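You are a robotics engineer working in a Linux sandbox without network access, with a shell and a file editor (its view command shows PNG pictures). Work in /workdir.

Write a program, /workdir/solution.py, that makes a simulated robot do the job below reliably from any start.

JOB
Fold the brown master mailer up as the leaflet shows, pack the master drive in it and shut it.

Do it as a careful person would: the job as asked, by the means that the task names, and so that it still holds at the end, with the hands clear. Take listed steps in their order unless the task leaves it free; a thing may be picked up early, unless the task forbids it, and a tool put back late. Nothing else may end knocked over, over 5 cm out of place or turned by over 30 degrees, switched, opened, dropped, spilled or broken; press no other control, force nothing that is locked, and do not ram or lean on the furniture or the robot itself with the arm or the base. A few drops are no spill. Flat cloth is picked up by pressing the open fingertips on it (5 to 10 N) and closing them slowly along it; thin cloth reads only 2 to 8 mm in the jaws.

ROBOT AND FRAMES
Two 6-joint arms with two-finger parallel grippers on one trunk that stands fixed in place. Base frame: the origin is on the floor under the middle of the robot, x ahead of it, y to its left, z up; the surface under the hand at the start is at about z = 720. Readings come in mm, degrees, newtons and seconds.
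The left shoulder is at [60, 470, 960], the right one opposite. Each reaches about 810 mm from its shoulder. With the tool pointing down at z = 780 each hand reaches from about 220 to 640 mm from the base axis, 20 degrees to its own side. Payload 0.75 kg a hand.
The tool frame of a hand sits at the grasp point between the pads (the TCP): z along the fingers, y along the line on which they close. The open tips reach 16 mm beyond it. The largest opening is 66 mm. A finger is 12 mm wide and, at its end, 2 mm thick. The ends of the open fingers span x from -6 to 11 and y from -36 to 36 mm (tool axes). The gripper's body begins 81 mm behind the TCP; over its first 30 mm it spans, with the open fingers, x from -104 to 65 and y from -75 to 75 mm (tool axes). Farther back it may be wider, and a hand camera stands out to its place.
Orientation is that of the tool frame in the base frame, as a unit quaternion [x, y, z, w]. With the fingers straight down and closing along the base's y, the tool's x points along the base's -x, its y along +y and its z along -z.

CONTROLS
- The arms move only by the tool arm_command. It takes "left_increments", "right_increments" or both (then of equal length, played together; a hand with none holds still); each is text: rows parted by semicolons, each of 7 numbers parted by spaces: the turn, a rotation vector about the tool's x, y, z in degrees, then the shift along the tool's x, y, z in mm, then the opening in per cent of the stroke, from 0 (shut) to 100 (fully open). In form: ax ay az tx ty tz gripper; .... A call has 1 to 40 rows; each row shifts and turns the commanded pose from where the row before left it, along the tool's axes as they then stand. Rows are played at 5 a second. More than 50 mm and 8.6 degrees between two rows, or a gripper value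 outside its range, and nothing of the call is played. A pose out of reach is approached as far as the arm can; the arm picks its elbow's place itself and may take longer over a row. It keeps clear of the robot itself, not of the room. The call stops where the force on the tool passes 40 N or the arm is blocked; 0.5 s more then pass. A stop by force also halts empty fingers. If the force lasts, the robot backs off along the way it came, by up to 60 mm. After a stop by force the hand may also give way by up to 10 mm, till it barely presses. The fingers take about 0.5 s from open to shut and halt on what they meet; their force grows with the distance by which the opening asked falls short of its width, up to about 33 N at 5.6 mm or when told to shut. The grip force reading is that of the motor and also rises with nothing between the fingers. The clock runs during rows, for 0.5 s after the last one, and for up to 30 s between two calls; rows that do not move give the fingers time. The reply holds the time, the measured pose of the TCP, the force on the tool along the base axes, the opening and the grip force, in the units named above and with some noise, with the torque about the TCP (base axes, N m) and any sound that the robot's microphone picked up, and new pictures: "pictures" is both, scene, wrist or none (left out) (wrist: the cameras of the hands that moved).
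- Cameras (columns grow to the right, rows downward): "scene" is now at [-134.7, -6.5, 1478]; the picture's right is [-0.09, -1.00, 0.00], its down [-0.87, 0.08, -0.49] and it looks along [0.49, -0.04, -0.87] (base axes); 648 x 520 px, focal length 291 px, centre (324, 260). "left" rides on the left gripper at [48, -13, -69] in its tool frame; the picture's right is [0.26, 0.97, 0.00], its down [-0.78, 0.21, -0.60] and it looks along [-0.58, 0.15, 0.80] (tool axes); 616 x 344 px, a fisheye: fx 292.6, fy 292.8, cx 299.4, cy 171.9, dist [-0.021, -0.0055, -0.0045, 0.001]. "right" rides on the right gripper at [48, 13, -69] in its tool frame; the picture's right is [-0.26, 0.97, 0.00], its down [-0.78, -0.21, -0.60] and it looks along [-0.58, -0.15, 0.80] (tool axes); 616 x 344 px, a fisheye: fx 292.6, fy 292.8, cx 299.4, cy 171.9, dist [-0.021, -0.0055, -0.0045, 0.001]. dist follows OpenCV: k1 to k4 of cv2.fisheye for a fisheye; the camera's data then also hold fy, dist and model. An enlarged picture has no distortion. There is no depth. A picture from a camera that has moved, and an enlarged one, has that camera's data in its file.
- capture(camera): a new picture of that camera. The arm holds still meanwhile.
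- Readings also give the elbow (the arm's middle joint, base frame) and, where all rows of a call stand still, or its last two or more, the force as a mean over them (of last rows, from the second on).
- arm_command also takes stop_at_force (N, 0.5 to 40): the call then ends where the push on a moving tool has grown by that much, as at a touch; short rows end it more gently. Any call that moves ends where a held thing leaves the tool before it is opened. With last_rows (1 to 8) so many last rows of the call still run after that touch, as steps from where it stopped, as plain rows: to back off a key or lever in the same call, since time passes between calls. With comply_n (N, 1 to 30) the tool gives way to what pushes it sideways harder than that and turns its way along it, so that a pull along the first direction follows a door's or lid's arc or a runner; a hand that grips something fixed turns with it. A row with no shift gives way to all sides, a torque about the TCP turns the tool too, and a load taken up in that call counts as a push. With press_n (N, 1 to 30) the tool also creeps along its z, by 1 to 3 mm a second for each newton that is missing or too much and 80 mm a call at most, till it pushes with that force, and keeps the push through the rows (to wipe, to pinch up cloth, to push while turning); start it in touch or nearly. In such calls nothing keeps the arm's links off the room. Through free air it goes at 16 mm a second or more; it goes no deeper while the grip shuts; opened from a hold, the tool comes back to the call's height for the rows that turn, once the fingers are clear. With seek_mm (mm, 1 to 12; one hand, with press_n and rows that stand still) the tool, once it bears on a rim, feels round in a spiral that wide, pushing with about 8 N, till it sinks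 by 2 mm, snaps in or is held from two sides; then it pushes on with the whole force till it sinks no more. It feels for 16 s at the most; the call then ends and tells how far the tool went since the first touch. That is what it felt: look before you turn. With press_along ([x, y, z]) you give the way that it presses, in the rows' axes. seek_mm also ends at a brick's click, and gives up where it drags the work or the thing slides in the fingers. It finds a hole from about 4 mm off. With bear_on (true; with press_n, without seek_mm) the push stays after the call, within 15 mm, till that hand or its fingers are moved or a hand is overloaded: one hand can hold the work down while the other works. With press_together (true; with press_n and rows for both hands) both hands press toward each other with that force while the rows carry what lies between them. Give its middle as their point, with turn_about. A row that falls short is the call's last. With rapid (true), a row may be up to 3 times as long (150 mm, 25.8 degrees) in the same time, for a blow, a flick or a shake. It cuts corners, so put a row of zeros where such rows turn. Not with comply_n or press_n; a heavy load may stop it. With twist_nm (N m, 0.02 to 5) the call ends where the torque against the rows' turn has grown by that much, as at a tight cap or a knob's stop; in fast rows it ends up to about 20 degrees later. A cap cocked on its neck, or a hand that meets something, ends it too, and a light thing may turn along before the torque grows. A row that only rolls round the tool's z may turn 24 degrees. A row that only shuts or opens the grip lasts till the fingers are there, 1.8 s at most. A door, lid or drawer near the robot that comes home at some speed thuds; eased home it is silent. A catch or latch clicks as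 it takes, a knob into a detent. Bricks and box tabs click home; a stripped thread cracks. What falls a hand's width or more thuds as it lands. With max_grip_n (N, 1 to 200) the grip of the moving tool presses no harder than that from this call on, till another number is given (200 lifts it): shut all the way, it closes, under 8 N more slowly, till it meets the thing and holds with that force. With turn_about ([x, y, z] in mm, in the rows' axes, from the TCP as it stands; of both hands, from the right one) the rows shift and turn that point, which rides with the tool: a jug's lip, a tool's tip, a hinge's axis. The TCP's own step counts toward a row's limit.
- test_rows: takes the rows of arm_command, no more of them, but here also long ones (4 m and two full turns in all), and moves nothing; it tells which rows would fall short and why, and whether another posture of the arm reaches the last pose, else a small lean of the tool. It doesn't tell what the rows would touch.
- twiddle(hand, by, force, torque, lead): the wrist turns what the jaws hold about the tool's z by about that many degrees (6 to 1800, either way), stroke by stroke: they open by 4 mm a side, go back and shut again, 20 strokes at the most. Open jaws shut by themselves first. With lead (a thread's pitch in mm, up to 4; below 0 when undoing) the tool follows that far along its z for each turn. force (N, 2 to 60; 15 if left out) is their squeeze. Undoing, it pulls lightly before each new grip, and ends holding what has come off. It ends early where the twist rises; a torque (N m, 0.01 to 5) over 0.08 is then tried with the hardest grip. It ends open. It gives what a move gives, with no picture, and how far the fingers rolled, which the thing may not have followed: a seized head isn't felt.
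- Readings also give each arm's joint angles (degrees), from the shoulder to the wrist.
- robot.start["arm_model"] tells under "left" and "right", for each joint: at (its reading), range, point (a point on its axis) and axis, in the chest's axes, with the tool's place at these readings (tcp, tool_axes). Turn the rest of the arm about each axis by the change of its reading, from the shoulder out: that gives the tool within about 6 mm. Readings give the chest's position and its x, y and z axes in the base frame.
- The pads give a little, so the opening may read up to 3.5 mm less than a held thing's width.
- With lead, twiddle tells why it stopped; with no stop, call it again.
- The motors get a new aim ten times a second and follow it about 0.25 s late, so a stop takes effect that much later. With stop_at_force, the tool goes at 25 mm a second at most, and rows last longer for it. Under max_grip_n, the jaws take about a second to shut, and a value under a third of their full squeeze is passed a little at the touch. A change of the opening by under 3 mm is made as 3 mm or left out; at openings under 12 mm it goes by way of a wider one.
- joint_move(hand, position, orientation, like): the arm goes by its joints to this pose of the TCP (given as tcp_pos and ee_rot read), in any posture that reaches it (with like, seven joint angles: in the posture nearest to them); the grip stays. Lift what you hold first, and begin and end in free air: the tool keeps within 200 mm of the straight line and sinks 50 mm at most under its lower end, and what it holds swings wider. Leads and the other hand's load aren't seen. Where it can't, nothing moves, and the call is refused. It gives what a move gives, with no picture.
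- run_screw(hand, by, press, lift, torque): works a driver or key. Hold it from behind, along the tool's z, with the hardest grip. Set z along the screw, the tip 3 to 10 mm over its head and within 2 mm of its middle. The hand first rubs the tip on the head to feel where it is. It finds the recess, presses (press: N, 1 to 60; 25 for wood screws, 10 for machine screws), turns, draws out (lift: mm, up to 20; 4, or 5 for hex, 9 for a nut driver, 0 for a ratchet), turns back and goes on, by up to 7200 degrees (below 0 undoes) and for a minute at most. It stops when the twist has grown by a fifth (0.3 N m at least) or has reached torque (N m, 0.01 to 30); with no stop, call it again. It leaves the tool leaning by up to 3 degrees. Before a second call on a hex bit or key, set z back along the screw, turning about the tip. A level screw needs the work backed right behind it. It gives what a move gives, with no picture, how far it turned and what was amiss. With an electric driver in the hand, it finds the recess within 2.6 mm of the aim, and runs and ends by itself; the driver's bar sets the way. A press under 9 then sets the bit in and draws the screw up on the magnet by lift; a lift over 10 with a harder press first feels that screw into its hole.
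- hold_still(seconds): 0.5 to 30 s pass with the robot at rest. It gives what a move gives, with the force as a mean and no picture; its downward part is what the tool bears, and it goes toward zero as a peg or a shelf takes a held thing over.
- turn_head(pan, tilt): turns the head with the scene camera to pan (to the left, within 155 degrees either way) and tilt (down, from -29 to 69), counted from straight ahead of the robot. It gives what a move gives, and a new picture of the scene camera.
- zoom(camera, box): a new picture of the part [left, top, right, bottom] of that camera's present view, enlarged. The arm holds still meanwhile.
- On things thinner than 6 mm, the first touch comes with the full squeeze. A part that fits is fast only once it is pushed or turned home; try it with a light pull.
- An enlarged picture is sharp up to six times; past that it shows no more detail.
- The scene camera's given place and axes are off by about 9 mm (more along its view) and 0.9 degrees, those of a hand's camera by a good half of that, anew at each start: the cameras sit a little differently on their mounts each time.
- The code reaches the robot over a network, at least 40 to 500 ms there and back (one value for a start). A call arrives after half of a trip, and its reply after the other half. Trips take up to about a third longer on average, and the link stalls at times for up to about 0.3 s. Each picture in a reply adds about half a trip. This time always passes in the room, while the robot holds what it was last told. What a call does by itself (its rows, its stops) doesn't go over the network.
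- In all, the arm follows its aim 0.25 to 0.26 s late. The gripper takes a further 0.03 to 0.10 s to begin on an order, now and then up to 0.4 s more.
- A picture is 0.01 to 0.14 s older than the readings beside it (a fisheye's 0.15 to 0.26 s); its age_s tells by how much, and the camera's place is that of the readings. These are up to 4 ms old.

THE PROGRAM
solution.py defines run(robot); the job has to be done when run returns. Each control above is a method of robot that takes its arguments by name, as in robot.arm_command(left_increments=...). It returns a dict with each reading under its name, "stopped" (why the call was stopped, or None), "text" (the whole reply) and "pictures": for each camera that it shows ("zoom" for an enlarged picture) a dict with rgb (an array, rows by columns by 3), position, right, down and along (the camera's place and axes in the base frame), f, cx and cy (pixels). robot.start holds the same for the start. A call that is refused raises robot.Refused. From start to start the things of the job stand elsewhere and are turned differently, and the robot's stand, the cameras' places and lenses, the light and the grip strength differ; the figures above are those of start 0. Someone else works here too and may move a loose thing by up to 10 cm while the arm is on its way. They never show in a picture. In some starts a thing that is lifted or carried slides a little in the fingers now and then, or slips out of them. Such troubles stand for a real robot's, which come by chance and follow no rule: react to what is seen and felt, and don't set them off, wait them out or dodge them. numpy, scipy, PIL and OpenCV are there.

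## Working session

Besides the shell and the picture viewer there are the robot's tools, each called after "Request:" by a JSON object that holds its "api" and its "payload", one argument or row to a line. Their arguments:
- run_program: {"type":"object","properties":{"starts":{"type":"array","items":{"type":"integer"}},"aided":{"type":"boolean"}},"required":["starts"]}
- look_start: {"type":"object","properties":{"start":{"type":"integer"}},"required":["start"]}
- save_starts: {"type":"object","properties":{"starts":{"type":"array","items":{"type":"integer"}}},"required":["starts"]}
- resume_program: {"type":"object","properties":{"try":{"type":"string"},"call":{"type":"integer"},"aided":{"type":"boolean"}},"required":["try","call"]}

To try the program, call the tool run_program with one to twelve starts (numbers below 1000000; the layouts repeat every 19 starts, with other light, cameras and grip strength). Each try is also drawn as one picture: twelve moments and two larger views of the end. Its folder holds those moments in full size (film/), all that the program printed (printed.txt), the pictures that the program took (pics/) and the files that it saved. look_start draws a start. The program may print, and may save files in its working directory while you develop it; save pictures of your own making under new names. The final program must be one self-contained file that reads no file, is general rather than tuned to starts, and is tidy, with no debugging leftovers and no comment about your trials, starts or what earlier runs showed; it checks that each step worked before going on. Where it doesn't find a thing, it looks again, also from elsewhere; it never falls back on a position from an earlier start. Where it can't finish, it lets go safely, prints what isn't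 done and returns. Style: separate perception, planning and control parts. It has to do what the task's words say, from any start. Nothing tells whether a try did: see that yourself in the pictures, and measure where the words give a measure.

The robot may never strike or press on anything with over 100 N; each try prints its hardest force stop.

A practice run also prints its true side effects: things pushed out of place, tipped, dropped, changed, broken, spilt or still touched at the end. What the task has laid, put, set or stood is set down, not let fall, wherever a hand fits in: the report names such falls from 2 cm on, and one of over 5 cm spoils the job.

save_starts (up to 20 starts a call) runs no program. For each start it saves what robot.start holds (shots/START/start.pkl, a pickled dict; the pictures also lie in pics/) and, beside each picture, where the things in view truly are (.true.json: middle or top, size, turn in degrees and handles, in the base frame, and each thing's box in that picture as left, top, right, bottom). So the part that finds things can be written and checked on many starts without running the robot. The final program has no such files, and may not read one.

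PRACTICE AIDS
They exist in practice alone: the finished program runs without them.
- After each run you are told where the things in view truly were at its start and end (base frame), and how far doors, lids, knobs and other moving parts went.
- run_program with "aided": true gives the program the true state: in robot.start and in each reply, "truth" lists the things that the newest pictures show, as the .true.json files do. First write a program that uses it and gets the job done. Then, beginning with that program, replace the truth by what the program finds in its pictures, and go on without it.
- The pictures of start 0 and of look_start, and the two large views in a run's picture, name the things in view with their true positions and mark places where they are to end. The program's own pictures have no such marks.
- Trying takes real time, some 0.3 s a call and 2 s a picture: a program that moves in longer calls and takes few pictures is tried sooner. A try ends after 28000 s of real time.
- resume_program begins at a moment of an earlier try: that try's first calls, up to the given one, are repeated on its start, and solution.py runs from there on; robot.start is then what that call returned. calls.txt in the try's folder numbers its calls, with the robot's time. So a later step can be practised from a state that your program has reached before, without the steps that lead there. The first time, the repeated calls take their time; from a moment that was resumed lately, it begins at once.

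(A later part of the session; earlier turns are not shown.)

```bash
cd /workdir; cat src/c_arm.py src/e_plan.py src/f_rig.py
```

```text
# ======================================================================
# The arms
# ======================================================================

HAND = {LEFT: "left", RIGHT: "right"}
TIP = np.array([3.0, 0.0, 16.0])
STROKE = 66.0
JOINTS = [0, 1, 3, 4, 5, 6]
STIFFNESS = np.radians([80, 265, 227, 60, 100, 30]) * 1000  # N mm per degree


class Kinematics:
    """Forward and inverse kinematics of one arm, from the robot's own arm model."""

    def __init__(self, model, chest):
        self.home = np.array(model["at"])[JOINTS]
        self.points = np.array(model["point"])[JOINTS] + chest
        self.axes = np.array([unit(model["axis"][j]) for j in JOINTS])
        self.limits = np.array(model["range"])[JOINTS]
        left, _, right = np.linalg.svd(np.array(model["tool_axes"]).T)
        self.tool = frame(left @ right, np.array(model["tcp"]) + chest)

    def chain(self, q):
        """The tool's pose, and each joint's axis and a point on it."""
        pose, axes, points = np.eye(4), [], []
        for axis, point, angle in zip(self.axes, self.points, q - self.home):
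            axes.append(pose[:3, :3] @ axis)
            points.append(apply(pose, point))
            pose = pose @ turn(axis, angle, point)
        return pose @ self.tool, np.array(axes), np.array(points)

    def solve(self, goal, q):
        """Joint angles for a tool pose, next to q, and the distance by which they miss it."""
        q = np.array(q, float)
        for _ in range(60):
            pose, axes, points = self.chain(q)
            error = np.r_[goal[:3, 3] - pose[:3, 3], 200 * np.radians(rotvec(goal[:3, :3] @ pose[:3, :3].T))]
            if np.abs(error).max() < 0.01:
                break
            jacobian = np.vstack([np.cross(axes, pose[:3, 3] - points).T, 200 * axes.T])
            step = np.degrees(np.linalg.solve(jacobian.T @ jacobian + 4 * np.eye(6), jacobian.T @ error))
            q += step * min(1.0, 17 / np.abs(step).max())
        return q, np.abs(error).max()

    def droop(self, q):
        """Per joint: how far it sags under the arm's weight, and half the width of its friction band."""
        pose, axes, points = self.chain(q)
        mass = [0.7 * points[4] + 0.3 * pose[:3, 3] if j < 3 else pose[:3, 3] for j in range(6)]
        lever = np.array([cross(mass[j] - points[j], (0, 0, -1)) @ axes[j] for j in range(6)])
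        sag = np.array([0, lever[1] / 453, lever[2] / 541, 0.04 + 0.0038 * lever[3], -0.03, 0.04])
        band = np.array([0.13, abs(lever[1]) / 579, abs(lever[2]) / 541, 0.32, 0.22, 0.22])
        return sag, band

    def give(self, q, force, at):
        """How far each joint gives way when a point of the tool pushes with this force."""
        pose, axes, points = self.chain(q)
        return np.cross(axes, apply(pose, at) - points) @ force / STIFFNESS


# ======================================================================
# Planning: fingertip paths in the mailer's frame
# ======================================================================


class Way:
    """A waypoint: a frame at the fingertip, the opening, which finger is meant and the force it is to exert."""

    def __init__(self, pose, gap=0.0, offset=0.0, force=(0, 0, 0)):
        self.pose, self.gap, self.offset, self.force = pose, gap, offset, np.asarray(force, float)

    @property
    def tip(self):
        return self.pose[:3, 3]

    @property
    def contact(self):
        return TIP + (0, self.offset, 0)

    @property
    def tcp(self):
        return self.pose @ shift(*-self.contact)

    def seen_from(self, pose):
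        return Way(pose @ self.pose, self.gap, self.offset, pose[:3, :3] @ self.force)

    def but(self, by=(0, 0, 0), back=0.0, gap=None, force=(0, 0, 0)):
        """The same waypoint, shifted, drawn back along the fingers or with another opening or force."""
        pose = shift(*by) @ self.pose @ shift(0, 0, -back)
        return Way(pose, self.gap if gap is None else gap, self.offset, force)

    def towards(self, other, part):
        rot = self.pose[:3, :3] @ spin(part * rotvec(self.pose[:3, :3].T @ other.pose[:3, :3]))
        mix = [a + (b - a) * part for a, b in ((self.tip, other.tip), (self.gap, other.gap),
                                               (self.offset, other.offset), (self.force, other.force))]
        return Way(frame(rot, mix[0]), *mix[1:])


def way(side, tip, out=0.0, back=0.0, roll=0.0, gap=0.0, finger=(0, 0), force=(0, 0, 0)):
    """A waypoint for the hand of one side.

    The hand leans `out` to its own side and `back` towards the lid. At roll 0 the fingers close along u; roll 90
    turns the bulky side of the hand towards the other hand. `finger`, a direction, puts the fingertip
    on that side at `tip`, not the middle between the two.
    """
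    along = -unit((side * np.tan(np.radians(out)), np.tan(np.radians(back)), 1))
    x = np.array([side * sind(roll), -cosd(roll), 0])
    x = unit(x - along * (x @ along))
    pose = frame(np.column_stack([x, cross(along, x), along]), tip)
    return Way(pose, gap, np.sign(pose[:2, 1] @ finger) * (gap / 2 + 1), force)


def steps(first, last, size):
    return np.linspace(first, last, max(1, int(np.ceil(abs(last - first) / size))) + 1)


# ======================================================================
# Control
# ======================================================================


class Trouble(Exception):
    """A step could not be done."""


class Arm:
    """Turns waypoints into rows, making up for the joints' sag, friction and softness."""

    def __init__(self, side, reading):
        self.name = HAND[side]
        self.model = Kinematics(reading["arm_model"][self.name], np.array([0, 0, reading["chest position"][2]]))
        self.rub = np.zeros(6)
        self.take_over(reading, STROKE)

    def measured(self, reading):
        return frame(Rotation.from_quat(reading[self.name + "_ee_rot"]).as_matrix(), reading[self.name + "_tcp_pos"])

    def take_over(self, reading, gap):
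        """Go on from where the arm has come to rest."""
        self.command = self.measured(reading)
        self.way = Way(self.command @ shift(*TIP), gap)
        self.q = self.model.solve(self.command, np.array(reading[self.name + "_joint angles"])[JOINTS])[0]

    def spread(self, ways, speed):
        """Fill in waypoints, one for each row."""
        filled, last = [], self.way
        for goal in ways:
            length = max(np.linalg.norm(goal.tip - last.tip), np.linalg.norm(goal.tcp[:3, 3] - last.tcp[:3, 3]) / 2)
            angle = np.linalg.norm(rotvec(last.pose[:3, :3].T @ goal.pose[:3, :3]))
            count = int(np.ceil(max(5 * length / speed, angle / 6.5, np.linalg.norm(goal.force - last.force) / 3,
                                    abs(goal.gap - last.gap) / 22, 0.5)))
            filled += [last.towards(goal, (i + 1) / count) for i in range(count)]
            last = goal
        return filled

    def joints_for(self, goal, q):
        q, miss = self.model.solve(goal.tcp, q)
        low, high = self.model.limits.T
        return q, miss < 0.5 and q[2] > 8 and (q > low + 2).all() and (q < high - 2).all()

    def swing(self, goal):
        """Waypoints of a move by the joints, for big turns of the wrist."""
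        for roll in (0, 120, -120):
            q = self.joints_for(goal, (40, 35, 85, 20, 65, roll))[0]
            q, fits = self.joints_for(goal, np.r_[q[:5], wrap(q[5])])
            if fits and q[4] > 0:
                break
        ways = []
        for part in steps(0, 1, 6 / max(6, np.abs(q - self.q).max()))[1:]:
            between = self.way.but().towards(goal, part)
            between.pose = self.model.chain(self.q + (q - self.q) * part)[0] @ shift(*between.contact)
            ways.append(between)
        return ways

    def rows(self, ways):
        rows = []
        for goal in ways:
            q, fits = self.joints_for(goal, self.q)
            if not fits:
                raise Trouble(f"the {self.name} hand cannot reach {goal.tip.round()} {q.round()}")
            self.rub = np.clip(self.rub + (q - self.q) / 0.08, -1, 1)
            sag, band = self.model.droop(q)
            aim = self.model.chain(q - sag + band * self.rub + self.model.give(q, goal.force, goal.contact))[0]
            step = inverse(self.command) @ aim
            twist, move = at_most(rotvec(step[:3, :3]), 8.5), at_most(step[:3, 3], 49.5)
            rows.append([*twist, *move, np.clip(100 * goal.gap / STROKE, 0, 100)])
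            self.q, self.way, self.command = q, goal, self.command @ frame(spin(twist), move)
        return "; ".join(" ".join(f"{value:.4f}" for value in row) for row in rows)


class Rig:
    """Both arms. Waypoints are given in a work frame, mostly the mailer's."""

    def __init__(self, robot):
        self.robot, self.reading = robot, robot.start
        self.arms = {side: Arm(side, robot.start) for side in HAND}
        self.work = np.eye(4)

    def reset(self, side):
        """Make the commanded pose known by a joint move to where the hand is meant to be."""
        arm = self.arms[side]
        pose = arm.way.tcp
        self.reading = self.robot.joint_move(hand=arm.name, position=pose[:3, 3].tolist(),
                                             orientation=Rotation.from_matrix(pose[:3, :3]).as_quat().tolist())
        arm.command = pose

    def way(self, side):
        return self.arms[side].way.seen_from(inverse(self.work))

    def tip(self, side):
        arm = self.arms[side]
        return apply(inverse(self.work) @ arm.measured(self.reading), arm.way.contact)

    def force(self, side):
        """The force that the hand exerts."""
        return -self.work[:3, :3].T @ self.reading[HAND[side] + "_wrist_force"]

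    def opening(self, side):
        return self.reading[HAND[side] + "_opening"]

    def wait(self, seconds):
        self.reading = self.robot.hold_still(seconds=seconds)

    def go(self, side, *ways, speed=120, **options):
        return self.together({side: ways}, speed, **options)

    def local(self, ways):
        return [w.seen_from(inverse(self.work)) for w in ways]

    def spread(self, side, ways, speed):
        return self.local(self.arms[side].spread([w.seen_from(self.work) for w in ways], speed))

    def swing(self, goals):
        """Move by the joints, through free air."""
        return self.together({side: self.local(self.arms[side].swing(goal.seen_from(self.work)))
                              for side, goal in goals.items()}, 200)

    def together(self, paths, speed=120, **options):
        """Move along waypoints; false if the robot stopped on the way."""
        paths = {side: self.arms[side].spread([w.seen_from(self.work) for w in ways], speed)
                 for side, ways in paths.items()}
        count = max(map(len, paths.values()))
        for first in range(0, count, 40):
            rows = {}
            for side, ways in paths.items():
                part = [ways[min(i, len(ways) - 1)] for i in range(first, min(count, first + 40))]
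                rows[HAND[side] + "_increments"] = self.arms[side].rows(part)
            self.reading = self.robot.arm_command(pictures="none", **rows, **options)
            if self.reading["stopped"] or "out of reach" in self.reading["text"]:
                for side in paths:
                    self.arms[side].take_over(self.reading, self.arms[side].way.gap)
                    self.reset(side)
                return False
        return True
```

```bash
cd /workdir; cat src/d_see.py; cat dev/harness.py dev/cal.py
```

```text
# ======================================================================
# Perception: fitting the models to pictures of the scene camera
# ======================================================================


def ramp(value, low, high):
    return np.clip((value - low) / (high - low), 0, 1)


def sample(image, pixels):
    return map_coordinates(image, [pixels[..., 1], pixels[..., 0]], order=1)


class View:
    """A picture, with a correction for the camera's given pose."""

    def __init__(self, picture, correction=np.eye(4)):
        self.given = frame(np.column_stack([picture[k] for k in ("right", "down", "along")]), picture["position"])
        self.correction = correction
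        self.focal, self.centre = picture["f"], np.array([picture["cx"], picture["cy"]]) - 0.5
        rgb = cv2.GaussianBlur(picture["rgb"].astype(np.float32), (0, 0), 0.8)
        red, green, blue = np.log(rgb + 6).transpose(2, 0, 1)
        self.light, self.warmth, self.greenness = rgb.max(axis=2), red - blue, green - (red + blue) / 2
        self.redness = red - green

    @property
    def pose(self):
        return self.correction @ self.given

    def project(self, points):
        seen = apply(np.linalg.inv(self.pose), points)
        return seen[..., :2] / seen[..., 2:] * self.focal + self.centre

    def scale(self, point):
        """Pixels per mm at a point."""
        return self.focal / ((point - self.pose[:3, 3]) @ self.pose[:3, 2])

    def from_above(self, image, corner, shape, step, z=TABLE_Z):
        """The image laid onto a level plane; rows run along x and columns along y."""
        grid = np.stack(np.mgrid[:shape[0], :shape[1]], axis=-1) * step + corner
        pixels = self.project(np.dstack([grid, np.full(shape, z)])).astype(np.float32)
        return cv2.remap(image.astype(np.float32), pixels[..., 0], pixels[..., 1], cv2.INTER_LINEAR)

    def onto_plane(self, points, z=TABLE_Z):
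        """Where the lines of sight through points meet a level plane."""
        eye = self.pose[:3, 3]
        return (eye + (points - eye) * (z - eye[2]) / (points[..., 2:] - eye[2]))[..., :2]


class Palette:
    """Colours are told apart relative to the mat's, which shows the light and the camera's cast."""

    def __init__(self, view):
        light, warmth, greenness, redness = (view.from_above(image, (260, -250), (75, 150), 4).ravel() for image in
                                             (view.light, view.warmth, view.greenness, view.redness))
        lit = light > 0.5 * np.percentile(light, 75)
        mat = lit & (redness < np.percentile(redness[lit], 20) + 0.08)
        self.light, self.warmth, self.redness = (np.median(v[mat]) for v in (light, warmth, redness))

    def dark(self, view):
        return 1 - ramp(view.light / self.light, 0.2, 0.42)

    def orange(self, view):
        return ramp(view.redness - self.redness, 0.55, 0.75)

    def card(self, view):
        """1 on card, -1 on mat or paper and 0 where it cannot be told."""
        brown = 2 * ramp(view.warmth - self.warmth, 0.14, 0.4) - 1
        return brown * (1 - self.dark(view)) * (1 - self.orange(view))


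def slab(outline, low, high):
    return np.array([(u, v, z) for z in (low, high) for u, v in outline], float)


SLABS = {name: slab(panel[3], 0, CARD) for name, panel in PANELS.items()}


def mailer_solids(pose, angles):
    return [apply(pose @ panel_pose(name, angles), corners) for name, corners in SLABS.items()]


def painted(shape, solids_in_pixels):
    mask = np.zeros(shape, np.uint8)
    for corners in solids_in_pixels:
        cv2.fillConvexPoly(mask, cv2.convexHull(np.round(corners * 16).astype(np.int32)), 1, shift=4)
    return mask


def outline_samples(view, solids, spacing=5):
    """Samples along the silhouette of convex solids: weights on their corners, and outward normals."""
    pixels = [view.project(corners) for corners in solids]
    mask, flat = painted(view.light.shape, pixels), np.vstack(pixels)
    weights, normals, first = [], [], 0
    for corners in pixels:
        hull = first + cv2.convexHull(corners.astype(np.float32), returnPoints=False).ravel()
        for a, b in zip(hull, np.roll(hull, -1)):
            along = flat[b] - flat[a]
            for part in np.arange(spacing / 2, np.linalg.norm(along), spacing) / np.linalg.norm(along):
                weights.append(np.zeros(len(flat)))
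                weights[-1][[a, b]] = 1 - part, part
                normals.append(unit((along[1], -along[0])))
        first += len(corners)
    weights, normals = np.array(weights), np.array(normals)
    spots = weights @ flat
    free = sum(sample(mask.astype(float), spots + away * normals) for away in (2.5, 5)) < 0.5
    free &= ((spots > 3) & (spots < np.array(mask.shape[::-1]) - 4)).all(axis=1)
    return weights[free], normals[free]


def find_steps(evidence, spots, normals, reach, margin):
    """Along each normal, where the evidence turns from inside to outside, and whether that is clear."""
    offsets = np.arange(-reach - margin, reach + margin + 0.1, 0.5)
    profiles = sample(evidence, spots[:, None] + offsets[:, None] * normals[:, None])
    size = int(2 * margin)
    sums = np.cumsum(profiles + 0.15 * (1 - np.abs(profiles)), axis=1)
    inside, outside = sums[:, size:-size] - sums[:, :-2 * size], sums[:, size:-size] - sums[:, 2 * size:]
    best = (inside + outside - 0.02 * np.abs(offsets[size:-size])).argmax(axis=1)
    rows = np.arange(len(spots))
    return offsets[size + best] + 0.25, (inside[rows, best] > 0.35 * size) & (outside[rows, best] > 0.5 * size)


def solve(misses, x, spread, tolerance):
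    """Robust least squares for an x that is expected near 0. Gives x and how uncertain it is."""
    for _ in range(4):
        miss = misses(x)
        slopes = np.column_stack([(misses(x + 0.01 * step) - miss) / 0.01 for step in np.diag(spread)])
        weighted = slopes.T / (1 + (miss / tolerance) ** 2)
        covariance = np.linalg.inv(weighted @ slopes + np.eye(len(x)))
        x = x - covariance @ (weighted @ miss + x / spread) * spread
    return x, np.sqrt(np.diag(covariance)) * spread


def fit_outline(view, evidence, build, spread, reaches):
    """Fit build(x), a list of convex solids, to the edges in the evidence; x starts at 0 and has a known spread.

    Gives x, how uncertain it is, and the share of the outline that is found where it is then expected.
    """
    x, spread = np.zeros(len(spread)), np.array(spread, float)
    scale = view.scale(build(x)[0][0])
    for reach in reaches:
        weights, normals = outline_samples(view, build(x))
        spots = weights @ view.project(np.vstack(build(x)))
        offsets, clear = find_steps(evidence, spots, normals, reach * scale, 5 * scale)
        weights, normals, found = weights[clear], normals[clear], (spots + offsets[:, None] * normals)[clear]

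        def misses(x):
            return ((weights @ view.project(np.vstack(build(x))) - found) * normals).sum(axis=1) / scale

        x, doubt = solve(misses, x, spread, max(1, reach / 3))
    return x, doubt, (np.abs(misses(x)) < 2).sum() / max(1, len(clear))


def search(view, evidence, solids, pose, reach, turns, step=4):
    """The place and turn, near a pose on the table, at which solids in that pose's frame cover the evidence best."""
    shadows = [[view.onto_plane(apply(pose @ turn((0, 0, 1), angle), corners)) for corners in solids] for angle in turns]
    points = np.vstack([np.vstack(shadow) for shadow in shadows])
    corner, shape = points.min(axis=0) - 16, tuple((np.ptp(points, axis=0) + 32).astype(int) // step)
    slack = int(reach / step)
    ground = view.from_above(evidence, corner - slack * step, tuple(np.add(shape, 2 * slack)), step)
    best = (-np.inf, pose)
    for angle, shadow in zip(turns, shadows):
        inside = painted(shape, [(spots - corner)[:, ::-1] / step for spots in shadow])
        template = 2.0 * inside - cv2.dilate(inside, np.ones((7, 7), np.uint8))
        scores = cv2.matchTemplate(ground, template.astype(np.float32), cv2.TM_CCORR) / np.abs(template).sum()
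        by = (np.array(np.unravel_index(scores.argmax(), scores.shape)) - slack) * step
        if scores.max() > best[0]:
            best = scores.max(), shift(*by, 0) @ pose @ turn((0, 0, 1), angle)
    return best
# ---- development harness: logging, truth-based eyes, record/resume ----
import sys, pickle, time, glob
np.set_printoptions(precision=1,suppress=True,linewidth=220)
_TN={'front':'front wall','back':'back wall','lid':'lid','tuck':'tuck flap','front ear':'front ear','back ear':'back ear','outer':'outer wall','top':'wall top','inner':'inner wall','wing':'lid wing'}
_AB={'front':'F','back':'B','lid':'lid','tuck':'tuck','front ear':'fe','back ear':'be','outer':'o','top':'t','inner':'i','wing':'w'}
def _tn(n): return 'brown master mailer '+(_TN[n] if isinstance(n,str) else HAND[n[1]]+' '+_TN[n[0]])
def ab(n): return _AB[n] if isinstance(n,str) else HAND[n[1]][0]+_AB[n[0]]
def true_angles(r):
    T={x['name']:x for x in r.get('truth',[])}
    return {n:T[_tn(n)]['now'] for n in PANELS if n!='base' and _tn(n) in T}
def true_drive(r):
    for x in r.get('truth',[]):
        if x['name']=='master drive': return x
def true_pose(r,known={}):
    T={x['name']:x for x in r.get('truth',[])}; A={**known,**true_angles(r)}; P=[];Q=[]; b=T.get('brown master mailer')
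    if b: P.append((0,0)); Q.append(b['centre'][:2])
    for n,(par,p,_,_) in PANELS.items():
        if par is None or _tn(n) not in T or n[0]=='wing': continue
        q=par; ok=True
        while q!='base': ok&=q in A; q=PANELS[q][0]
        if ok: P.append(panel_point(par,A,p[0],{'back ear':83.5,'front ear':-83.5}.get(n[0],p[1]),MID)[:2]); Q.append(T[_tn(n)]['pivot'][:2])
    if len(P)<2 and not b: return None
    P=np.array(P,float);Q=np.array(Q,float); p=P-P.mean(0); q=Q-Q.mean(0); y=np.radians(b['yaw']) if b else 0; w=3e3 if b else 0
    yaw=np.degrees(np.arctan2((p[:,0]*q[:,1]-p[:,1]*q[:,0]).sum()+w*np.sin(y),(p*q).sum()+w*np.cos(y)))
    return on_table(*(Q.mean(0)-turn((0,0,1),yaw)[:2,:2]@P.mean(0)),yaw)
OUT=[]; FINE=False; ECHO=False; T00=time.time(); RESUME=None
def say(*a):
    OUT.append(' '.join(str(x) for x in a))
    if ECHO: print(OUT[-1])
    else: open('out.txt','w').write('\n'.join(OUT)+'\n')
class Rec:
    def __init__(s,robot):
        s._r=robot; s.Refused=robot.Refused; s._old=[]; s.rig=None; s.A={}; s.shown={}; s.P=None; s.ptxt=''
        if RESUME and not ECHO: s._old=pickle.load(open(glob.glob('/workdir/runs/'+RESUME[0]+'*/rec.pkl')[0],'rb'))[:RESUME[1]+1]
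        s.start=s._old[0][2] if s._old else robot.start; s._log=[('start',{},s.start)]
    def note(s,i,name,kw,r):
        f=sys._getframe(2)
        while f.f_code.co_name in ('go','swing','together','wait','look','picture','<lambda>'): f=f.f_back
        s.A.update(true_angles(r)); P=true_pose(r,s.A); s.P=s.P if P is None else P; t='%d %.0f %s'%(i,r.get('time',0),f.f_code.co_name if name=='arm_command' else name[:4])
        if s.P is not None:
            b=[x for x in r.get('truth',[]) if x['name']=='brown master mailer']
            p=' (%.0f %.0f %.0f%s)'%(s.P[0,3],s.P[1,3],yaw_of(s.P),' t%g'%b[0]['tilt'] if b and b[0]['tilt'] else '')
            if p!=s.ptxt: t+=p; s.ptxt=p
        for n,a in s.A.items():
            if abs(a-s.shown.get(n,0))>=1.5: t+=' %s=%.0f'%(ab(n),a); s.shown[n]=a
        for sd,h in HAND.items():
            if s.rig and h+'_increments' in kw:
                arm=s.rig.arms[sd]; M=arm.measured(r); I=inverse(s.rig.work if s.P is None else s.P); v=lambda x:' '.join(('%.1f' if FINE else '%.0f')%(a+1e-9) for a in x).replace('-0 ','0 ')
                t+=' |%s %s e %s F %s o%.0f'%(h[0],v(apply(I@M,arm.way.contact)),v(I[:3,:3]@(apply(M,arm.way.contact)-arm.way.tip)),v(-I[:3,:3]@r[h+'_wrist_force']),r[h+'_opening'])
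        x=' '.join(l for l in r.get('text','').split('\n') if not l.startswith(('left_','right_','chest','head','time','left joints allow','right joints allow','stops so far','taken')))
        say(t,'' if 'of its own' in x else x[:200])
    def __getattr__(s,name):
        def f(**kw):
            i=len(s._log)
            if i<len(s._old):
                assert s._old[i][0]==name,(i,name,s._old[i][0]); r=s._old[i][2]
                if s._old[i][1]!=kw: say('!! differs',i)
            else:
                try: r=getattr(s._r,name)(**kw)
                except s.Refused as e: r=dict(refused=str(e))
            s._log.append((name,kw,r))
            if 'refused' in r: say('REFUSED',r['refused']); raise s.Refused(r['refused'])
            s.note(i,name,kw,r); return r
        return f
class TruthEyes:
    def __init__(s,rig): s.rig=rig; s.R=rig.robot; s.angles={}; s.n=0
    def look(s,pic=True):
        r=s.R.capture(camera='scene') if pic else s.R._log[-1][2]
        if pic: s.cam=r['pictures']['scene']
        s.angles=dict(s.R.A); s.rig.work=s.R.P; d=true_drive(r)
        if d: s.drive=on_table(*d['centre'][:2],d['yaw'])
    def snap(s,w=200):
        if ECHO: return
        c=s.cam; p=apply(s.rig.work,(0,0,50))-c['position']; u=np.array([p@c['right'],p@c['down']])/(p@c['along'])*c['f']+(c['cx'],c['cy']); w=w*c['f']/np.linalg.norm(p)
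        s.R.zoom(camera='scene',box=[int(u[0]-w),int(u[1]-w*.8),int(u[0]+w),int(u[1]+w*.8)])
def run(robot):
    R=Rec(robot)
    try: main(R)
    except (Trouble,AssertionError) as e: say('TROUBLE',e)
    finally:
        if not ECHO: pickle.dump(R._log,open('rec.pkl','wb'))
def aimzoom(R,cam,p,k):
    d=np.array(p)-cam['position']; u=np.array([d@cam['right'],d@cam['down']])/(d@cam['along'])*cam['f']+(cam['cx'],cam['cy']); w=324*cam['f']/290/k; h=w*520/648
    u=np.clip(u,(w,h),(648-w,520-h))
    return R.zoom(camera='scene',box=[int(u[0]-w),int(u[1]-h),int(u[0]+w),int(u[1]+h)])
def calib(J,n=16):
    rig=J.rig; R=rig.robot; rig.work=on_table(380,40,-90); rng=np.random.default_rng(5)
    rig.swing({s:way(s,(s*300,-40,190),20,0,0,STROKE) for s in HAND})
    cam=R.turn_head(pan=4,tilt=47)['pictures']['scene']
    aimzoom(R,cam,(370,30,720),2.4); aimzoom(R,cam,apply(R.P,(0,70,0)),4)
    def ok(s,w):
        arm=rig.arms[s]; ws=arm.swing(w.seen_from(rig.work)); q=arm.q
        for x in ws:
            q,f=arm.joints_for(x,q)
            pts=apply(x.tcp,[(a,b,c) for a,b,c in ((0,75,-80),(0,-75,-80),(-113,22,-100),(-113,-22,-100),(-113,0,-142),(65,0,-70),(0,35,16),(0,-35,16))])
            if not f or q[4]<12 or pts[:,2].min()<755 or pts[:,0].max()>550 or pts[:,0].min()<215 or pts[pts[:,1]<-190,2].min(initial=900)<835: return False
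        return np.linalg.norm(ws[-1].tip-w.seen_from(rig.work).tip)<1
    for i in range(n):
        mid=rng.uniform(-110,30); G={}
        for s in HAND:
            for _ in range(300):
                w=way(s,(mid+s*rng.uniform(105,125),rng.uniform(-70,80),rng.uniform(45,110)),rng.uniform(12,50),rng.uniform(-30,22),rng.choice([0,0,90,90,-90,-45,45]),STROKE)
                if ok(s,w): G[s]=w; break
        rig.swing(G); rig.wait(.5)
        aimzoom(R,cam,apply(rig.work,(mid,0,75)),4.5)
    rig.swing({s:way(s,(s*300,-40,190),20,0,0,STROKE) for s in HAND})
```

```bash
cd /workdir; cat dev/sk.py dev/x.py
```

```text
class P: pre=60; stop=0; fh=110; fo=40; ftop=148; chunk2=100; tilt=10; keys=[(12, 10, 10, 40, 0, 0, 1), (27, 14, 14, 30, 0, 0, 2), (52, 20, 20, 14, -8, 0, 3), (80, 25, 25, 5, -24, 0, 4),(96, 32, 32, 4, -26, 62, 5), (96, 48, 48, 5, -26, 62, 7), (90, 65, 65, 8, -26, 46, 7)]; counter=.6; chunk=100; v=142; psi=18; twist=0; hold=(76,-97); hb=-16; roll=0; lid=8; top=155
class Job:
    def __init__(self, robot):
        self.rig = Rig(robot); robot.rig = self.rig
        self.eyes = TruthEyes(self.rig)
        for side in HAND:
            self.rig.reset(side)

    def hold(self, side, u, v, force=18, out=40, back=0, roll=90, via=()):
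        rig = self.rig
        spot = way(side, (u, v, 3.5), out, back, roll)
        rig.go(side, *via, spot.but(by=(0, 0, 18)))
        rig.go(side, spot, spot.but(force=(0, 0, -force)), speed=30)

    def unhold(self, side, *ways):
        here = self.rig.way(side)
        self.rig.go(side, here.but(), here.but(by=(0, 0, 5)), here.but(by=(0, 0, 20)), *ways)

    def pry(self, side, edge, outward, radius, push, top=54, length=0, **lean):
        """Lift a flat flap: a fingertip on the table presses against its edge and takes it up by friction."""
        rig = self.rig
        edge, outward, up = np.array([*edge, 0.0]), np.array([*outward, 0.0]), np.array([0, 0, 1.0])
        def at(away, z, force=(0, 0, 0)):
            return way(side, edge + away * outward + z * up, gap=STROKE, force=force, finger=outward[:2], **lean)
        def stroke(top, inset):
            path = [at(-inset, floor, -2 * outward - 4 * up), at(-inset, floor, -0.6 * push * outward - 3 * up), at(-inset, floor, -push * outward - up)]
            for a in steps(2, top, 4):
                r = radius - inset - np.interp(a, (28, 60), (0, 8))
                along, across = outward * cosd(a) + up * sind(a), up * cosd(a) - outward * sind(a)
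                force = -(np.interp(a, (32, 60), (push, 5)) if length else np.interp(a, (10, 36, 60), (push, 6, 3))) * along + (np.interp(a, (0, 12, 30), (.3, 1.1, 1.9)) * length / radius if length else np.interp(a, (0, 40), (0, 130 / radius))) * across
                path.append(at(r * cosd(a) - radius, floor + r * sind(a), force))
            return path
        rig.go(side, at(5, 60), at(5, 15))
        rig.go(side, at(5, 0), at(5, -1, -5 * up), speed=25)
        floor = rig.tip(side)[2]
        holder = rig.way(-side)
        first = stroke(32, 0.5)
        line = holder.tip - edge; line[2] = 0
        aside = line / -(line @ outward) + outward
        for path in (first + [first[-1].but(), at(3, 16), at(5, floor + 2)], stroke(top, 2)):
            path = rig.spread(side, path, 18)
            if length:
                path = [w.but(force=w.force - (w.force @ outward) * aside) for w in path]
            counter = [holder.but(force=holder.force - (.7 if length else .6) * w.force * (1, 1, 0)) for w in path]
            for i in range(0,len(path),P.chunk):
                rig.together({side: path[i:i+P.chunk], -side: counter[i:i+P.chunk]})
        return floor

    def back_wall(self):
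        rig, eyes = self.rig, self.eyes
        eyes.look()
        rig.swing({LEFT: way(LEFT, (-125, 176, 100), 20, -10, gap=STROKE, finger=(-1, 0)), RIGHT: way(RIGHT, (58, 170, 100), 40, -15, 90)})
        self.hold(RIGHT, 58, 170, 19, back=-15)
        eyes.look(False)
        self.pry(LEFT, (-WING_EDGE, 176), (-1, 0), 42.5, 14, out=20)
        assert rig.robot.A['wing', LEFT] > 20
        under = lambda u, z, out=54: way(LEFT, (u, P.v, z), out, 10, 180, STROKE, (-1, 0))
        rig.go(LEFT, way(LEFT, (-130, 176, 25), 20, gap=STROKE, finger=(-1, 0)), way(LEFT, (-140, 176, 60), 20, gap=STROKE),
               way(LEFT, (-150, 170, 60), 25, 0, -90, STROKE), under(-140, 40, 40), under(-130, 12), speed=120)
        self.unhold(RIGHT)
        self.hold(RIGHT, 62, -30, 16, out=42, back=-10)
        eyes.look(False)
        rig.go(LEFT, under(-122, 3), under(-96, 3), speed=40)
        def wing(back, bend, lid=None, force=0, gap=0, twist=0):
            lid = min(10, back / 3) if lid is None else lid
            pose = panel_pose(("wing", LEFT), {"back": back, "lid": lid, ("wing", LEFT): bend})
            pinch = Way(frame(np.array([[0, 0, 1], [-1, 0, 0], [0, -1, 0.]]), (-88, P.v, MID)) @ turn((0, 1, 0), P.psi) @ turn((0, 0, 1), 180 + twist), gap, force=(0, 0, force))
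            return pinch.seen_from(pose)
        rig.go(LEFT, *[rig.way(LEFT).towards(wing(4, 38, 3), s) for s in steps(.125, 1, .125)], wing(4, 38, 3), wing(4, 38, 3))
        bend = lambda a: np.interp(a, (0, 50, 90, 140), (38, 30, 0, -38))
        rig.go(LEFT, *[wing(a, bend(a), force=2) for a in steps(8, 85, 7)], *[wing(a, bend(a), 0) for a in steps(80, 50, 10)], speed=70)
        self.unhold(RIGHT)
        eyes.look(False)
        goal = on_table(384, rig.work[1, 3], -90)
        held, aside = rig.way(LEFT), rig.way(RIGHT)
        rig.work = goal
        rig.together({LEFT: [held], RIGHT: [aside]}, speed=40)
        eyes.look(False)
        self.hold(RIGHT, *P.hold, 24, out=42, back=P.hb, roll=P.roll)
        rig.go(LEFT, *[wing(a, bend(a), P.lid, force=3.5, twist=P.twist) for a in steps(60, P.top, 7)], speed=70)
        rig.wait(8)
        eyes.snap()
        rig.go(LEFT, *[wing(a, bend(a), 0) for a in steps(P.top, 92, 10)], *[wing(92, 0, -a, force=a / 9) for a in steps(0, 42, 7)],
               wing(86, 0, -8), speed=70)
        self.unhold(RIGHT)
        eyes.look(False)
        self.hold(RIGHT, 70, -72, 20, out=40, back=-16, roll=0)
        def tipped(a, pull=0):
            tip = turn((1, 0, 0), a, np.array([0, -HALF_WIDTH, MID]))
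            return wing(86 - a / 6, 0, -8).but(force=(0, 0, pull)).seen_from(tip)
        rig.go(LEFT, *[tipped(a, 3) for a in steps(0, P.pre, 6)], speed=60)
        rig.wait(2)
        eyes.snap()
        rig.go(LEFT, *[tipped(a) for a in steps(P.pre, 22, 8)], speed=80)
        rig.go(LEFT, tipped(22).but(gap=40), tipped(22).but(gap=40, back=50))
        here = rig.way(RIGHT)
        rig.go(RIGHT, here.but(), here.but(by=(0, 0, 14)), speed=12)
        rig.go(RIGHT, here.but(by=(10, 0, 50)), way(RIGHT, (135, -60, 70), 40, -10, 0))
        eyes.look()

    def front_wall(self):
        rig, eyes = self.rig, self.eyes
        lean = dict(out=5, back=-14, roll=-80)
        self.hold(RIGHT, P.fh, 9, 20, out=P.fo, back=0, roll=0)
        eyes.look(False)
        rig.swing({LEFT: way(LEFT, (-100, -50, 130), 10, -10, -80, STROKE)})
        rig.go(LEFT, way(LEFT, (64, -80, 110), gap=STROKE, **lean), speed=200)
        def push(a, r, force=0):
            pose = panel_pose("front", {"front": a})
            lean.update(back=np.interp(a, (60, 130), (-14, -22)), out=np.interp(a, (56, 110), (5, 10)), finger=(0, -1))
            return way(LEFT, apply(pose, (64, -HALF_WIDTH - r, -1)), gap=np.interp(a, (90, 150), (STROKE, 46)), force=(pose[:3, 2] + (.4 * pose[1, 2], 0, 0)) * force, **lean)
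        low = way(LEFT, (64, -120, 5), gap=STROKE, finger=(0, -1), **lean)
        rig.go(LEFT, low.but(by=(0, 0, 70)), low)
        rig.go(LEFT, *[push(a, np.interp(a, (8, 40, 80), (49, 44, 38)), np.interp(a, (8, 30, 120, 150), (0, 4, 6, 10))) for a in steps(8, P.ftop, 8)], speed=40)
        rig.wait(8)
        eyes.snap()
        rig.go(LEFT, *[push(a, 38, max(0, (a - 90) / 9)) for a in steps(145, 75, 10)], push(75, 38).but(by=(0, -5, 60)), speed=60)
        self.unhold(RIGHT)
        assert [x for x in rig.reading['truth'] if x['name'] == 'brown master mailer'][0]['tilt'] < 2
        eyes.look()

    def park(self, side):
        return way(side, (side * 190, -30, 130), 30, 0, 0)

    def grab(self, side):
        """Hold the box by its front wall."""
        rig = self.rig
        at = lambda z, gap, force=0: way(side, (side * 40, -HALF_WIDTH, z), 25, 0, -90, gap, force=(0, 0, -force))
        rig.swing({side: at(110, 40).but(by=(side * 50, -10, 0)), -side: self.park(-side)})
        rig.go(side, at(75, 40), at(34, 40), at(34, 0), at(34, 0), at(34, 0, 5), speed=80)
        self.eyes.look(False)

    def let_go(self, side):
        here = self.rig.way(side)
        self.rig.go(side, here.but(), here.but(gap=36), here.but(gap=36), here.but(by=(0, 0, 50), gap=36), here.but(by=(side * 50, -10, 80), gap=36))

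    def ear(self, side, end):
        """end: -1 for the front ear, 1 for the back one."""
        rig = self.rig
        def at(a, z=26, r=37):
            radial, normal = np.array([side * cosd(a), -end * sind(a)]), np.array([-side * sind(a), -end * cosd(a)])
            u, v = (side * EAR_HINGE, end * HALF_WIDTH) + r * radial - (MID + np.hypot(2 * sind(a), 6 * cosd(a))) * normal
            return way(side, (u, v, z), 50, np.interp(a, (90, 165), (0, 16)) if end < 0 else -np.interp(a, (0, 55, 165), (0, 14, 16)))
        rig.go(side, at(-42, 75, 45), at(-42, 26, 42), speed=150)
        last = at(168).but(force=(0, 3 * end, 0))
        rig.go(side, *[at(a) for a in steps(-25, 160, 10)], last, last, last, speed=70)
        rig.go(side, *[at(a) for a in steps(160, 70, 15)], at(70, 70, 45), speed=120)

    def straighten(self, side):
        rig = self.rig
        def at(back, u=96):
            spot = panel_point("lid", {"back": back, "lid": rig.robot.A['lid']}, side * u, 165, -14)
            return way(side, spot, 55, 0, 0)
        rig.go(side, at(85, 160), at(62, 150), at(62), speed=150)
        rig.go(side, at(80), at(95), speed=50)
        rig.go(side, at(80), at(80, 170), speed=150)

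    def side_wall(self, side):
        rig, eyes = self.rig, self.eyes
        def at(o, t, i, out, back, gap, force=0, r=31):
            pose = panel_pose(("inner", side), {("outer", side): o, ("top", side): t, ("inner", side): i})
            tip = apply(pose, (side * (INNER_HINGE + r), -8, -1))
            if o + t + i < 95:
                tip = apply(pose, (side * SIDE_EDGE, -8, 0)) - (0, 0, 49 - r)
            return way(side, tip, out, back, 0, gap, (-side, 0), pose[:3, 2] * force)
        held = rig.way(-side)
        tilt = lambda a: held.but(by=(0, 0, a / 3)).seen_from(turn((0, -side, 0), a, np.array([-side * HALF_LENGTH, 0, 0])))
        low = lambda u, z: way(side, (side * u, -8, z), 40)
        rig.go(side, low(SIDE_EDGE + 12, 70), low(SIDE_EDGE + 12, 9))
        rig.go(-side, tilt(0), tilt(P.tilt), speed=30)
        rig.go(side, low(SIDE_EDGE - 18, 9), speed=60)
        rig.together({-side: rig.spread(-side, [tilt(0), held], 12), side: rig.spread(side, [low(SIDE_EDGE - 20, 16)], 8)})
        keys = np.array(P.keys)
        path = rig.spread(side, [at(*[np.interp(s, range(len(keys)), col) for col in keys.T]) for s in steps(0, len(keys) - 1, .25)], 45)
        for i in range(0,len(path),P.chunk2):
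            rig.go(side, *path[i:i+P.chunk2])
        if getattr(P,'exp',0): return P.exp(self, side, at)
        eyes.snap()
        close = []
        for a in steps(65, 90, 5):
            inner = at(90, a, a, 0, 0, 0).tip
            out = np.interp(a, (65, 90), (8, 0))
            gap = (HALF_LENGTH + MID - side * inner[0] - 1) / cosd(out)
            close.append(at(90, a, a, out, -26, gap))
        rig.go(side, *close, speed=20)
        last = way(side, (side * (HALF_LENGTH - 3.5), -8, 26), 0, -26, 0, 0)
        rig.go(side, last, last, last)
        eyes.snap()
        rig.go(side, last.but(gap=30), last.but(gap=30), last.but(gap=30, back=60))
        eyes.look()

    def body(self):
        self.grab(RIGHT)
        self.ear(LEFT, -1); self.ear(LEFT, 1)
        self.eyes.look()
        self.let_go(RIGHT)
        self.grab(LEFT)
        self.ear(RIGHT, -1); self.ear(RIGHT, 1)
        self.eyes.look()
        self.straighten(RIGHT)
        self.side_wall(RIGHT)
        self.let_go(LEFT)
        self.grab(RIGHT)
        self.side_wall(LEFT)
        self.let_go(RIGHT)
def roll_in(J, side, at):
    rig=J.rig
    if side==RIGHT:
        held={s:[rig.way(s).but(force=rig.way(s).force*(s==side)*.5)] for s in HAND}
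        rig.work=on_table(376,40,-90)
        rig.together(held,speed=50)
        rig.go(-side, held[-side][0].but(force=(0,0,-5)))
    def pinch(gap, z, out=0):
        return way(side, (side*(HALF_LENGTH+MID+1), -8, z), out, -26, 0, gap, (side,0))
    rig.go(side, pinch(40,30,6), pinch(28,31,6), pinch(16,32,6), pinch(0,32,6), pinch(0,32,6), speed=20)
    for up, down in ((12,-14),(10,-18)):
        rig.go(side, pinch(0,31,up), pinch(0,31,up), pinch(0,30,down), pinch(0,30,down), speed=25)
        if 'click' in rig.reading['text']: break
    last=pinch(0,30,down)
    rig.go(side, last.but(gap=30), last.but(gap=30), last.but(gap=30, back=60))
    J.eyes.look()
P.exp=roll_in
P.wout=28; P.wfold=105; P.wv=178; P.wdwell=2; P.tlid=-80; P.ttuck=120; P.troll=90; P.tout=25
def wing(self, side):
    rig=self.rig; A=self.eyes.angles
    upright=panel_pose('lid',{'back':90,'lid':A['lid']+A['back']-90})@inverse(panel_pose('lid',{'back':90}))
    def at(u, n, gap, finger=(0,0), fold=0, back=0):
        spot=way(side,(side*(WING_HINGE+u), HALF_WIDTH-n, P.wv-LID_HINGE+WALL+MID), P.wout, 0, 90, gap, finger).but(back=back)
        return spot.seen_from(upright@turn((0,0,-side),fold,np.array([side*WING_HINGE,HALF_WIDTH,0])))
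    rig.swing({side: at(50,0,STROKE,back=60)})
    rig.go(side, at(22,0,STROKE,back=40), at(22,0,STROKE), at(22,0,0), at(22,0,0), speed=90)
    rig.go(side, *[at(22,0,0,fold=a) for a in steps(0,P.wfold,8)], speed=90)
    rig.wait(1)
    rig.go(side, *[at(22,0,0,fold=a) for a in steps(P.wfold,60,10)], at(22,0,30,fold=60), at(22,0,30,fold=60,back=50), at(40,0,STROKE,back=50), at(45,0,STROKE), speed=120)
    F=(0,-1)
    rig.go(side, at(10,0,STROKE), at(-14,0,STROKE), at(-22,0,46), at(-24,0,24), at(-24,0,0), at(-24,0,0), speed=40)
    rig.wait(P.wdwell)
    rig.go(side, at(-24,0,STROKE), at(-24,0,STROKE), at(10,0,STROKE), at(45,0,STROKE,back=20), speed=60)
    self.eyes.look()
def tuck(self, side=RIGHT):
    rig=self.rig; A=self.eyes.angles; lid0=A['lid']+A['back']-90
    def at(lid,tuck,gap=0,back=0):
        pose=panel_pose('tuck',{'back':90,'lid':lid,'tuck':tuck})@inverse(panel_pose('tuck',{'back':90}))
        return way(side,(side*30,HALF_WIDTH,WALL+MID+TUCK_HINGE-LID_HINGE+20),P.tout,0,P.troll,gap).but(back=back).seen_from(pose)
    rig.swing({side: at(lid0,0,STROKE,60).but(by=(side*60,0,0))})
    rig.go(side, at(lid0,0,STROKE,50), at(lid0,0,STROKE), at(lid0,0), at(lid0,0), speed=80)
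    rig.go(side, *[at(lid0+(P.tlid-lid0)*s, P.ttuck*s) for s in steps(0,1,.08)], speed=70)
    rig.wait(4)
    self.eyes.snap()
    rig.go(side, *[at(P.tlid+(-45-P.tlid)*s, P.ttuck+(68-P.ttuck)*s) for s in steps(0,1,.2)], at(-45,68,40), at(-45,68,40,60), speed=70)
    self.eyes.look()
def pack(self):
    rig=self.rig; box=rig.work; side=RIGHT
    D=self.eyes.drive; yaw=90+wrap(yaw_of(D)-90,180)
    here=rig.way(LEFT)
    rig.together({side:[rig.way(side).but(by=(90,-30,20))], LEFT:[here.but(), here.but(gap=30), here.but(gap=30), here.but(gap=30,back=40), here.but(by=(-60,0,0),gap=30,back=60), self.park(LEFT)]})
    self.eyes.look(); box=rig.work
    rig.work=on_table(*D[:2,3],yaw)
    at=lambda z,gap,v=0,out=12: way(side,(0,v,z),out,0,-90,gap)
    rig.swing({side: at(100,STROKE)})
    rig.go(side, at(35,STROKE)); rig.go(side, at(6,STROKE), at(6,0), at(6,0), speed=60)
    rig.go(side, at(20,0), at(100,0))
    rig.work=box
    rig.swing({side: at(100,0,-8,12).but(by=(170,0,0))})
    rig.go(side, at(100,0,-8,12), at(75,0,2,12), speed=100)
    rig.go(side, at(26,0,2,12), speed=60)
    rig.go(side, at(8,0,2,12), at(8,0,2,12).but(force=(0,0,-4)), speed=20)
    rig.go(side, at(8,62,2,12), at(8,62,2,12), at(30,62,2,12), at(70,50,-2,16), at(110,0,-20,25), at(130,0,-20,35).but(by=(150,0,0)), speed=80)
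    self.eyes.look()
P.cr=33; P.ct=116; P.cl=76
P.r1=26
def lower_lid(self):
    rig=self.rig; side=RIGHT; A=self.eyes.angles; lid0,t0=A['lid']+A['back']-90,A['tuck']
    def at(lid,off=0,force=0):
        pose=panel_pose('tuck',{'back':90,'lid':lid,'tuck':t0+4})
        slope=lid+t0
        return way(side, apply(pose,(0,TUCK_HINGE+P.r1,-np.interp(slope,(20,70),(6,3))-off)), np.interp(lid,(-35,40),(45,25)), np.interp(slope,(20,140),(4,-10)), 90, force=pose[:3,2]*force)
    rig.swing({side: at(lid0,15).but(by=(130,-40,10))})
    rig.go(side, at(lid0,15).but(by=(70,0,10)), at(lid0,15))
    path=[at(a,0,1) for a in steps(lid0,68,6)]
    for i in range(0,len(path),2):
        rig.go(side,*path[i:i+2],speed=60)
        if i in (4,8): self.eyes.snap(200)
    rig.wait(3)
    rig.go(side, at(55), at(38), at(38,25), at(38,35).but(by=(170,0,0)), speed=90)
    self.eyes.look(); self.eyes.snap(150)
P.cu=-15; P.s1=47; P.cout=22
def shut(self):
    rig=self.rig; side=RIGHT; A=self.eyes.angles; lid0=A['lid']+A['back']-90; t0=A['tuck']
    def at(lid,tuck,press=0,push=0):
        angles={'back':90,'lid':lid,'tuck':tuck}
        rear=panel_point('lid',angles,P.cu,TUCK_HINGE-P.s1); front=panel_point('tuck',angles,P.cu,TUCK_HINGE+P.cr)
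        span=rear-front
        return way(side,(rear+front)/2,P.cout,-np.degrees(np.arctan2(span[2],span[1])),90,min(STROKE,np.linalg.norm(span)-1)).but(back=2,force=(0,push,-press))
    stop=lambda v,z,u=P.cu: way(LEFT,(u,HALF_WIDTH+v,z),42,26,90)
    rig.swing({LEFT: stop(15,90,-170)})
    rig.go(LEFT, stop(22,70,-100), stop(22,30), stop(18,8))
    rig.go(LEFT, stop(-2,7), stop(-2,2), stop(-2,2).but(force=(0,0,-14)), speed=25)
    self.eyes.look(False)
    first=at(lid0,t0)
    rig.swing({side: first.but(by=(60,0,0),back=40)})
    rig.go(side, first.but(back=20))
    path=[first, at(lid0+4,t0+6,2), at(50,90,3,2), at(54,P.ct,3,5), at(54,P.ct,3,5), at(62,P.ct,3,5), at(70,P.ct-2,3,5)]
    for i in range(0,len(path),P.chunk4): rig.go(side,*path[i:i+P.chunk4],speed=25)
    self.eyes.snap(150)
    def top(lid,back,press,up=0):
        return way(side,panel_point('lid',{'back':90,'lid':lid},P.cu,TUCK_HINGE-P.s1,-2-up),P.cout,back,90,STROKE,(0,1),(0,0,-press))
    path=[top(72,-16,4),top(80,-5,6),top(90,0,10)]
    for i in range(0,len(path),P.chunk4): rig.go(side,*path[i:i+P.chunk4],speed=25)
    rig.wait(4)
    rig.go(side, top(90,0,0,5), speed=20)
    here=rig.way(LEFT)
    rig.together({side:[top(90,0,0,70), top(90,0,0,90).but(by=(170,0,0))], LEFT:[here.but(),here.but(by=(0,15,10)),here.but(by=(0,20,80)),here.but(by=(-170,0,110))]})
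    rig.wait(5)
    self.eyes.look(); self.eyes.snap(120)
def close(self):
    lower_lid(self); shut(self)
P.chunk4=1
P.chunk3=3
Job.wing=wing; Job.tuck=tuck; Job.pack=pack; Job.close=close
def rest(self):
    self.grab(RIGHT); self.ear(LEFT, -1); self.ear(LEFT, 1); self.eyes.look(); self.let_go(RIGHT)
    self.grab(LEFT); self.ear(RIGHT, -1); self.ear(RIGHT, 1); self.eyes.look()
    self.straighten(RIGHT); self.side_wall(RIGHT); self.let_go(LEFT)
    P.keys=[k[:6]+(min(k[6],4),) for k in P.keys]
    self.grab(RIGHT); self.side_wall(LEFT)
    self.finish()
def grab_side(self, side):
    rig=self.rig
    at=lambda gap,back=0,force=0: way(side,(side*85,-5,37),0,-37,0,gap,force=(0,0,-force)).but(back=back)
    rig.go(side, way(side,(side*150,-40,150),20,-20,45,40))
    rig.go(side, at(40,60), at(40), at(0), at(0), speed=90)
    self.let_go(-side)
    rig.swing({-side: self.park(-side)})
    self.eyes.look(False)
    held=rig.way(side)
    rig.work=on_table(376,40,-90)
    rig.go(side, held, held.but(force=(0,0,-5)), speed=50)
    self.eyes.look()
Job.grab_side=grab_side
def finish(self):
    self.wing(LEFT); self.grab_side(LEFT); self.wing(RIGHT); self.tuck(); self.pack(); self.close()
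Job.rest=rest; Job.finish=finish
TRAY={'front':90,'back':90,**{(k,s):90 for k in ('front ear','back ear','outer','top','inner') for s in (-1,1)}}
P.proll=90
P.stages=[(32,84,3),(42,98,4.5),(52,113,6),(54,114,6),(62,114,6),(70,111,6)]
PACKED={**TRAY,'lid':-38,'tuck':66,('wing',1):103,('wing',-1):101}
P.cu=0; P.usestop=1
def close(self):
    rig=self.rig; side=RIGHT; A=self.eyes.angles; lid0=A['lid']+A['back']-90; t0=A['tuck']; self.dv=0
    def at(lid,tuck,r,s1,out,cap=90,off=0,press=0,push=0):
        angles={'back':90,'lid':lid,'tuck':tuck}
        front=panel_point('tuck',angles,P.cu,TUCK_HINGE+r,-off); span=panel_point('lid',angles,P.cu,TUCK_HINGE-s1)-panel_point('tuck',angles,P.cu,TUCK_HINGE+r)
        w=way(side,front+(0,self.dv,0),out,min(cap,-np.degrees(np.arctan2(span[2],span[1]))),90,min(np.interp(lid,(-35,0,20),(0,30,STROKE)),np.linalg.norm(span)-1),(0,-1))
        return w.but(back=6*sind(out),force=(0,push,-press))
    keys=np.array([(lid0,t0,22,0,47,-2,2),(-15,76,24,5,44,8,0),(10,84,30,22,38,24,0),(30,88,34,35,32,24,0),(50,90,34,45,24,24,0)])
    first=at(*keys[0,:6],18)
    rig.swing({side: first.but(by=(130,-40,10))})
    rig.go(side, first.but(by=(70,0,10)), first)
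    path=[at(*[np.interp(a,keys[:,0],c) for c in keys.T],press=1) for a in steps(lid0,50,6)]
    for i in range(0,len(path),P.chunk5):
        rig.go(side,*path[i:i+P.chunk5],speed=60)
    self.eyes.snap(150)
    if P.usestop:
        stop=lambda v,z,u=P.cu: way(LEFT,(u,HALF_WIDTH+v,z),43,24,90)
        rig.swing({LEFT: stop(15,90,-170)})
        rig.go(LEFT, stop(26,70,-100), stop(26,30), stop(24,10))
        rig.go(LEFT, stop(P.sv,8), stop(P.sv,3), stop(P.sv,3).but(force=(0,0,-14)), speed=25)
        self.eyes.snap(150)
    path=[at(52,P.ct,33,45,22,press=3,push=4), at(52,P.ct,33,45,22,press=3,push=4), at(62,P.ct,33,45,22,press=3,push=4), at(71,P.ct-2,33,45,22,press=3,push=4)]
    for i in range(0,len(path),P.chunk4): rig.go(side,*path[i:i+P.chunk4],speed=25)
    self.eyes.snap(150)
    def top(lid,back,press,up=0,s1=45):
        return way(side,panel_point('lid',{'back':90,'lid':lid},P.cu,TUCK_HINGE-s1,-2-up),22,back,90,STROKE,(0,1),(0,0,-press))
    path=[top(73,-4,5),top(80,8,7),top(89,10,9)]
    for i in range(0,len(path),P.chunk4): rig.go(side,*path[i:i+P.chunk4],speed=25)
    rig.wait(4)
    rig.go(side, top(90,10,0,5), speed=20)
    here=rig.way(LEFT)
    rig.together({side:[top(90,10,0,70), top(90,0,0,90).but(by=(170,0,0))], LEFT:[here.but(),here.but(by=(0,15,10)),here.but(by=(0,20,80)),here.but(by=(-170,0,110))]})
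    rig.wait(5)
    self.eyes.look(); self.eyes.snap(120)
P.chunk5=2; P.sv=12
Job.close=close
```

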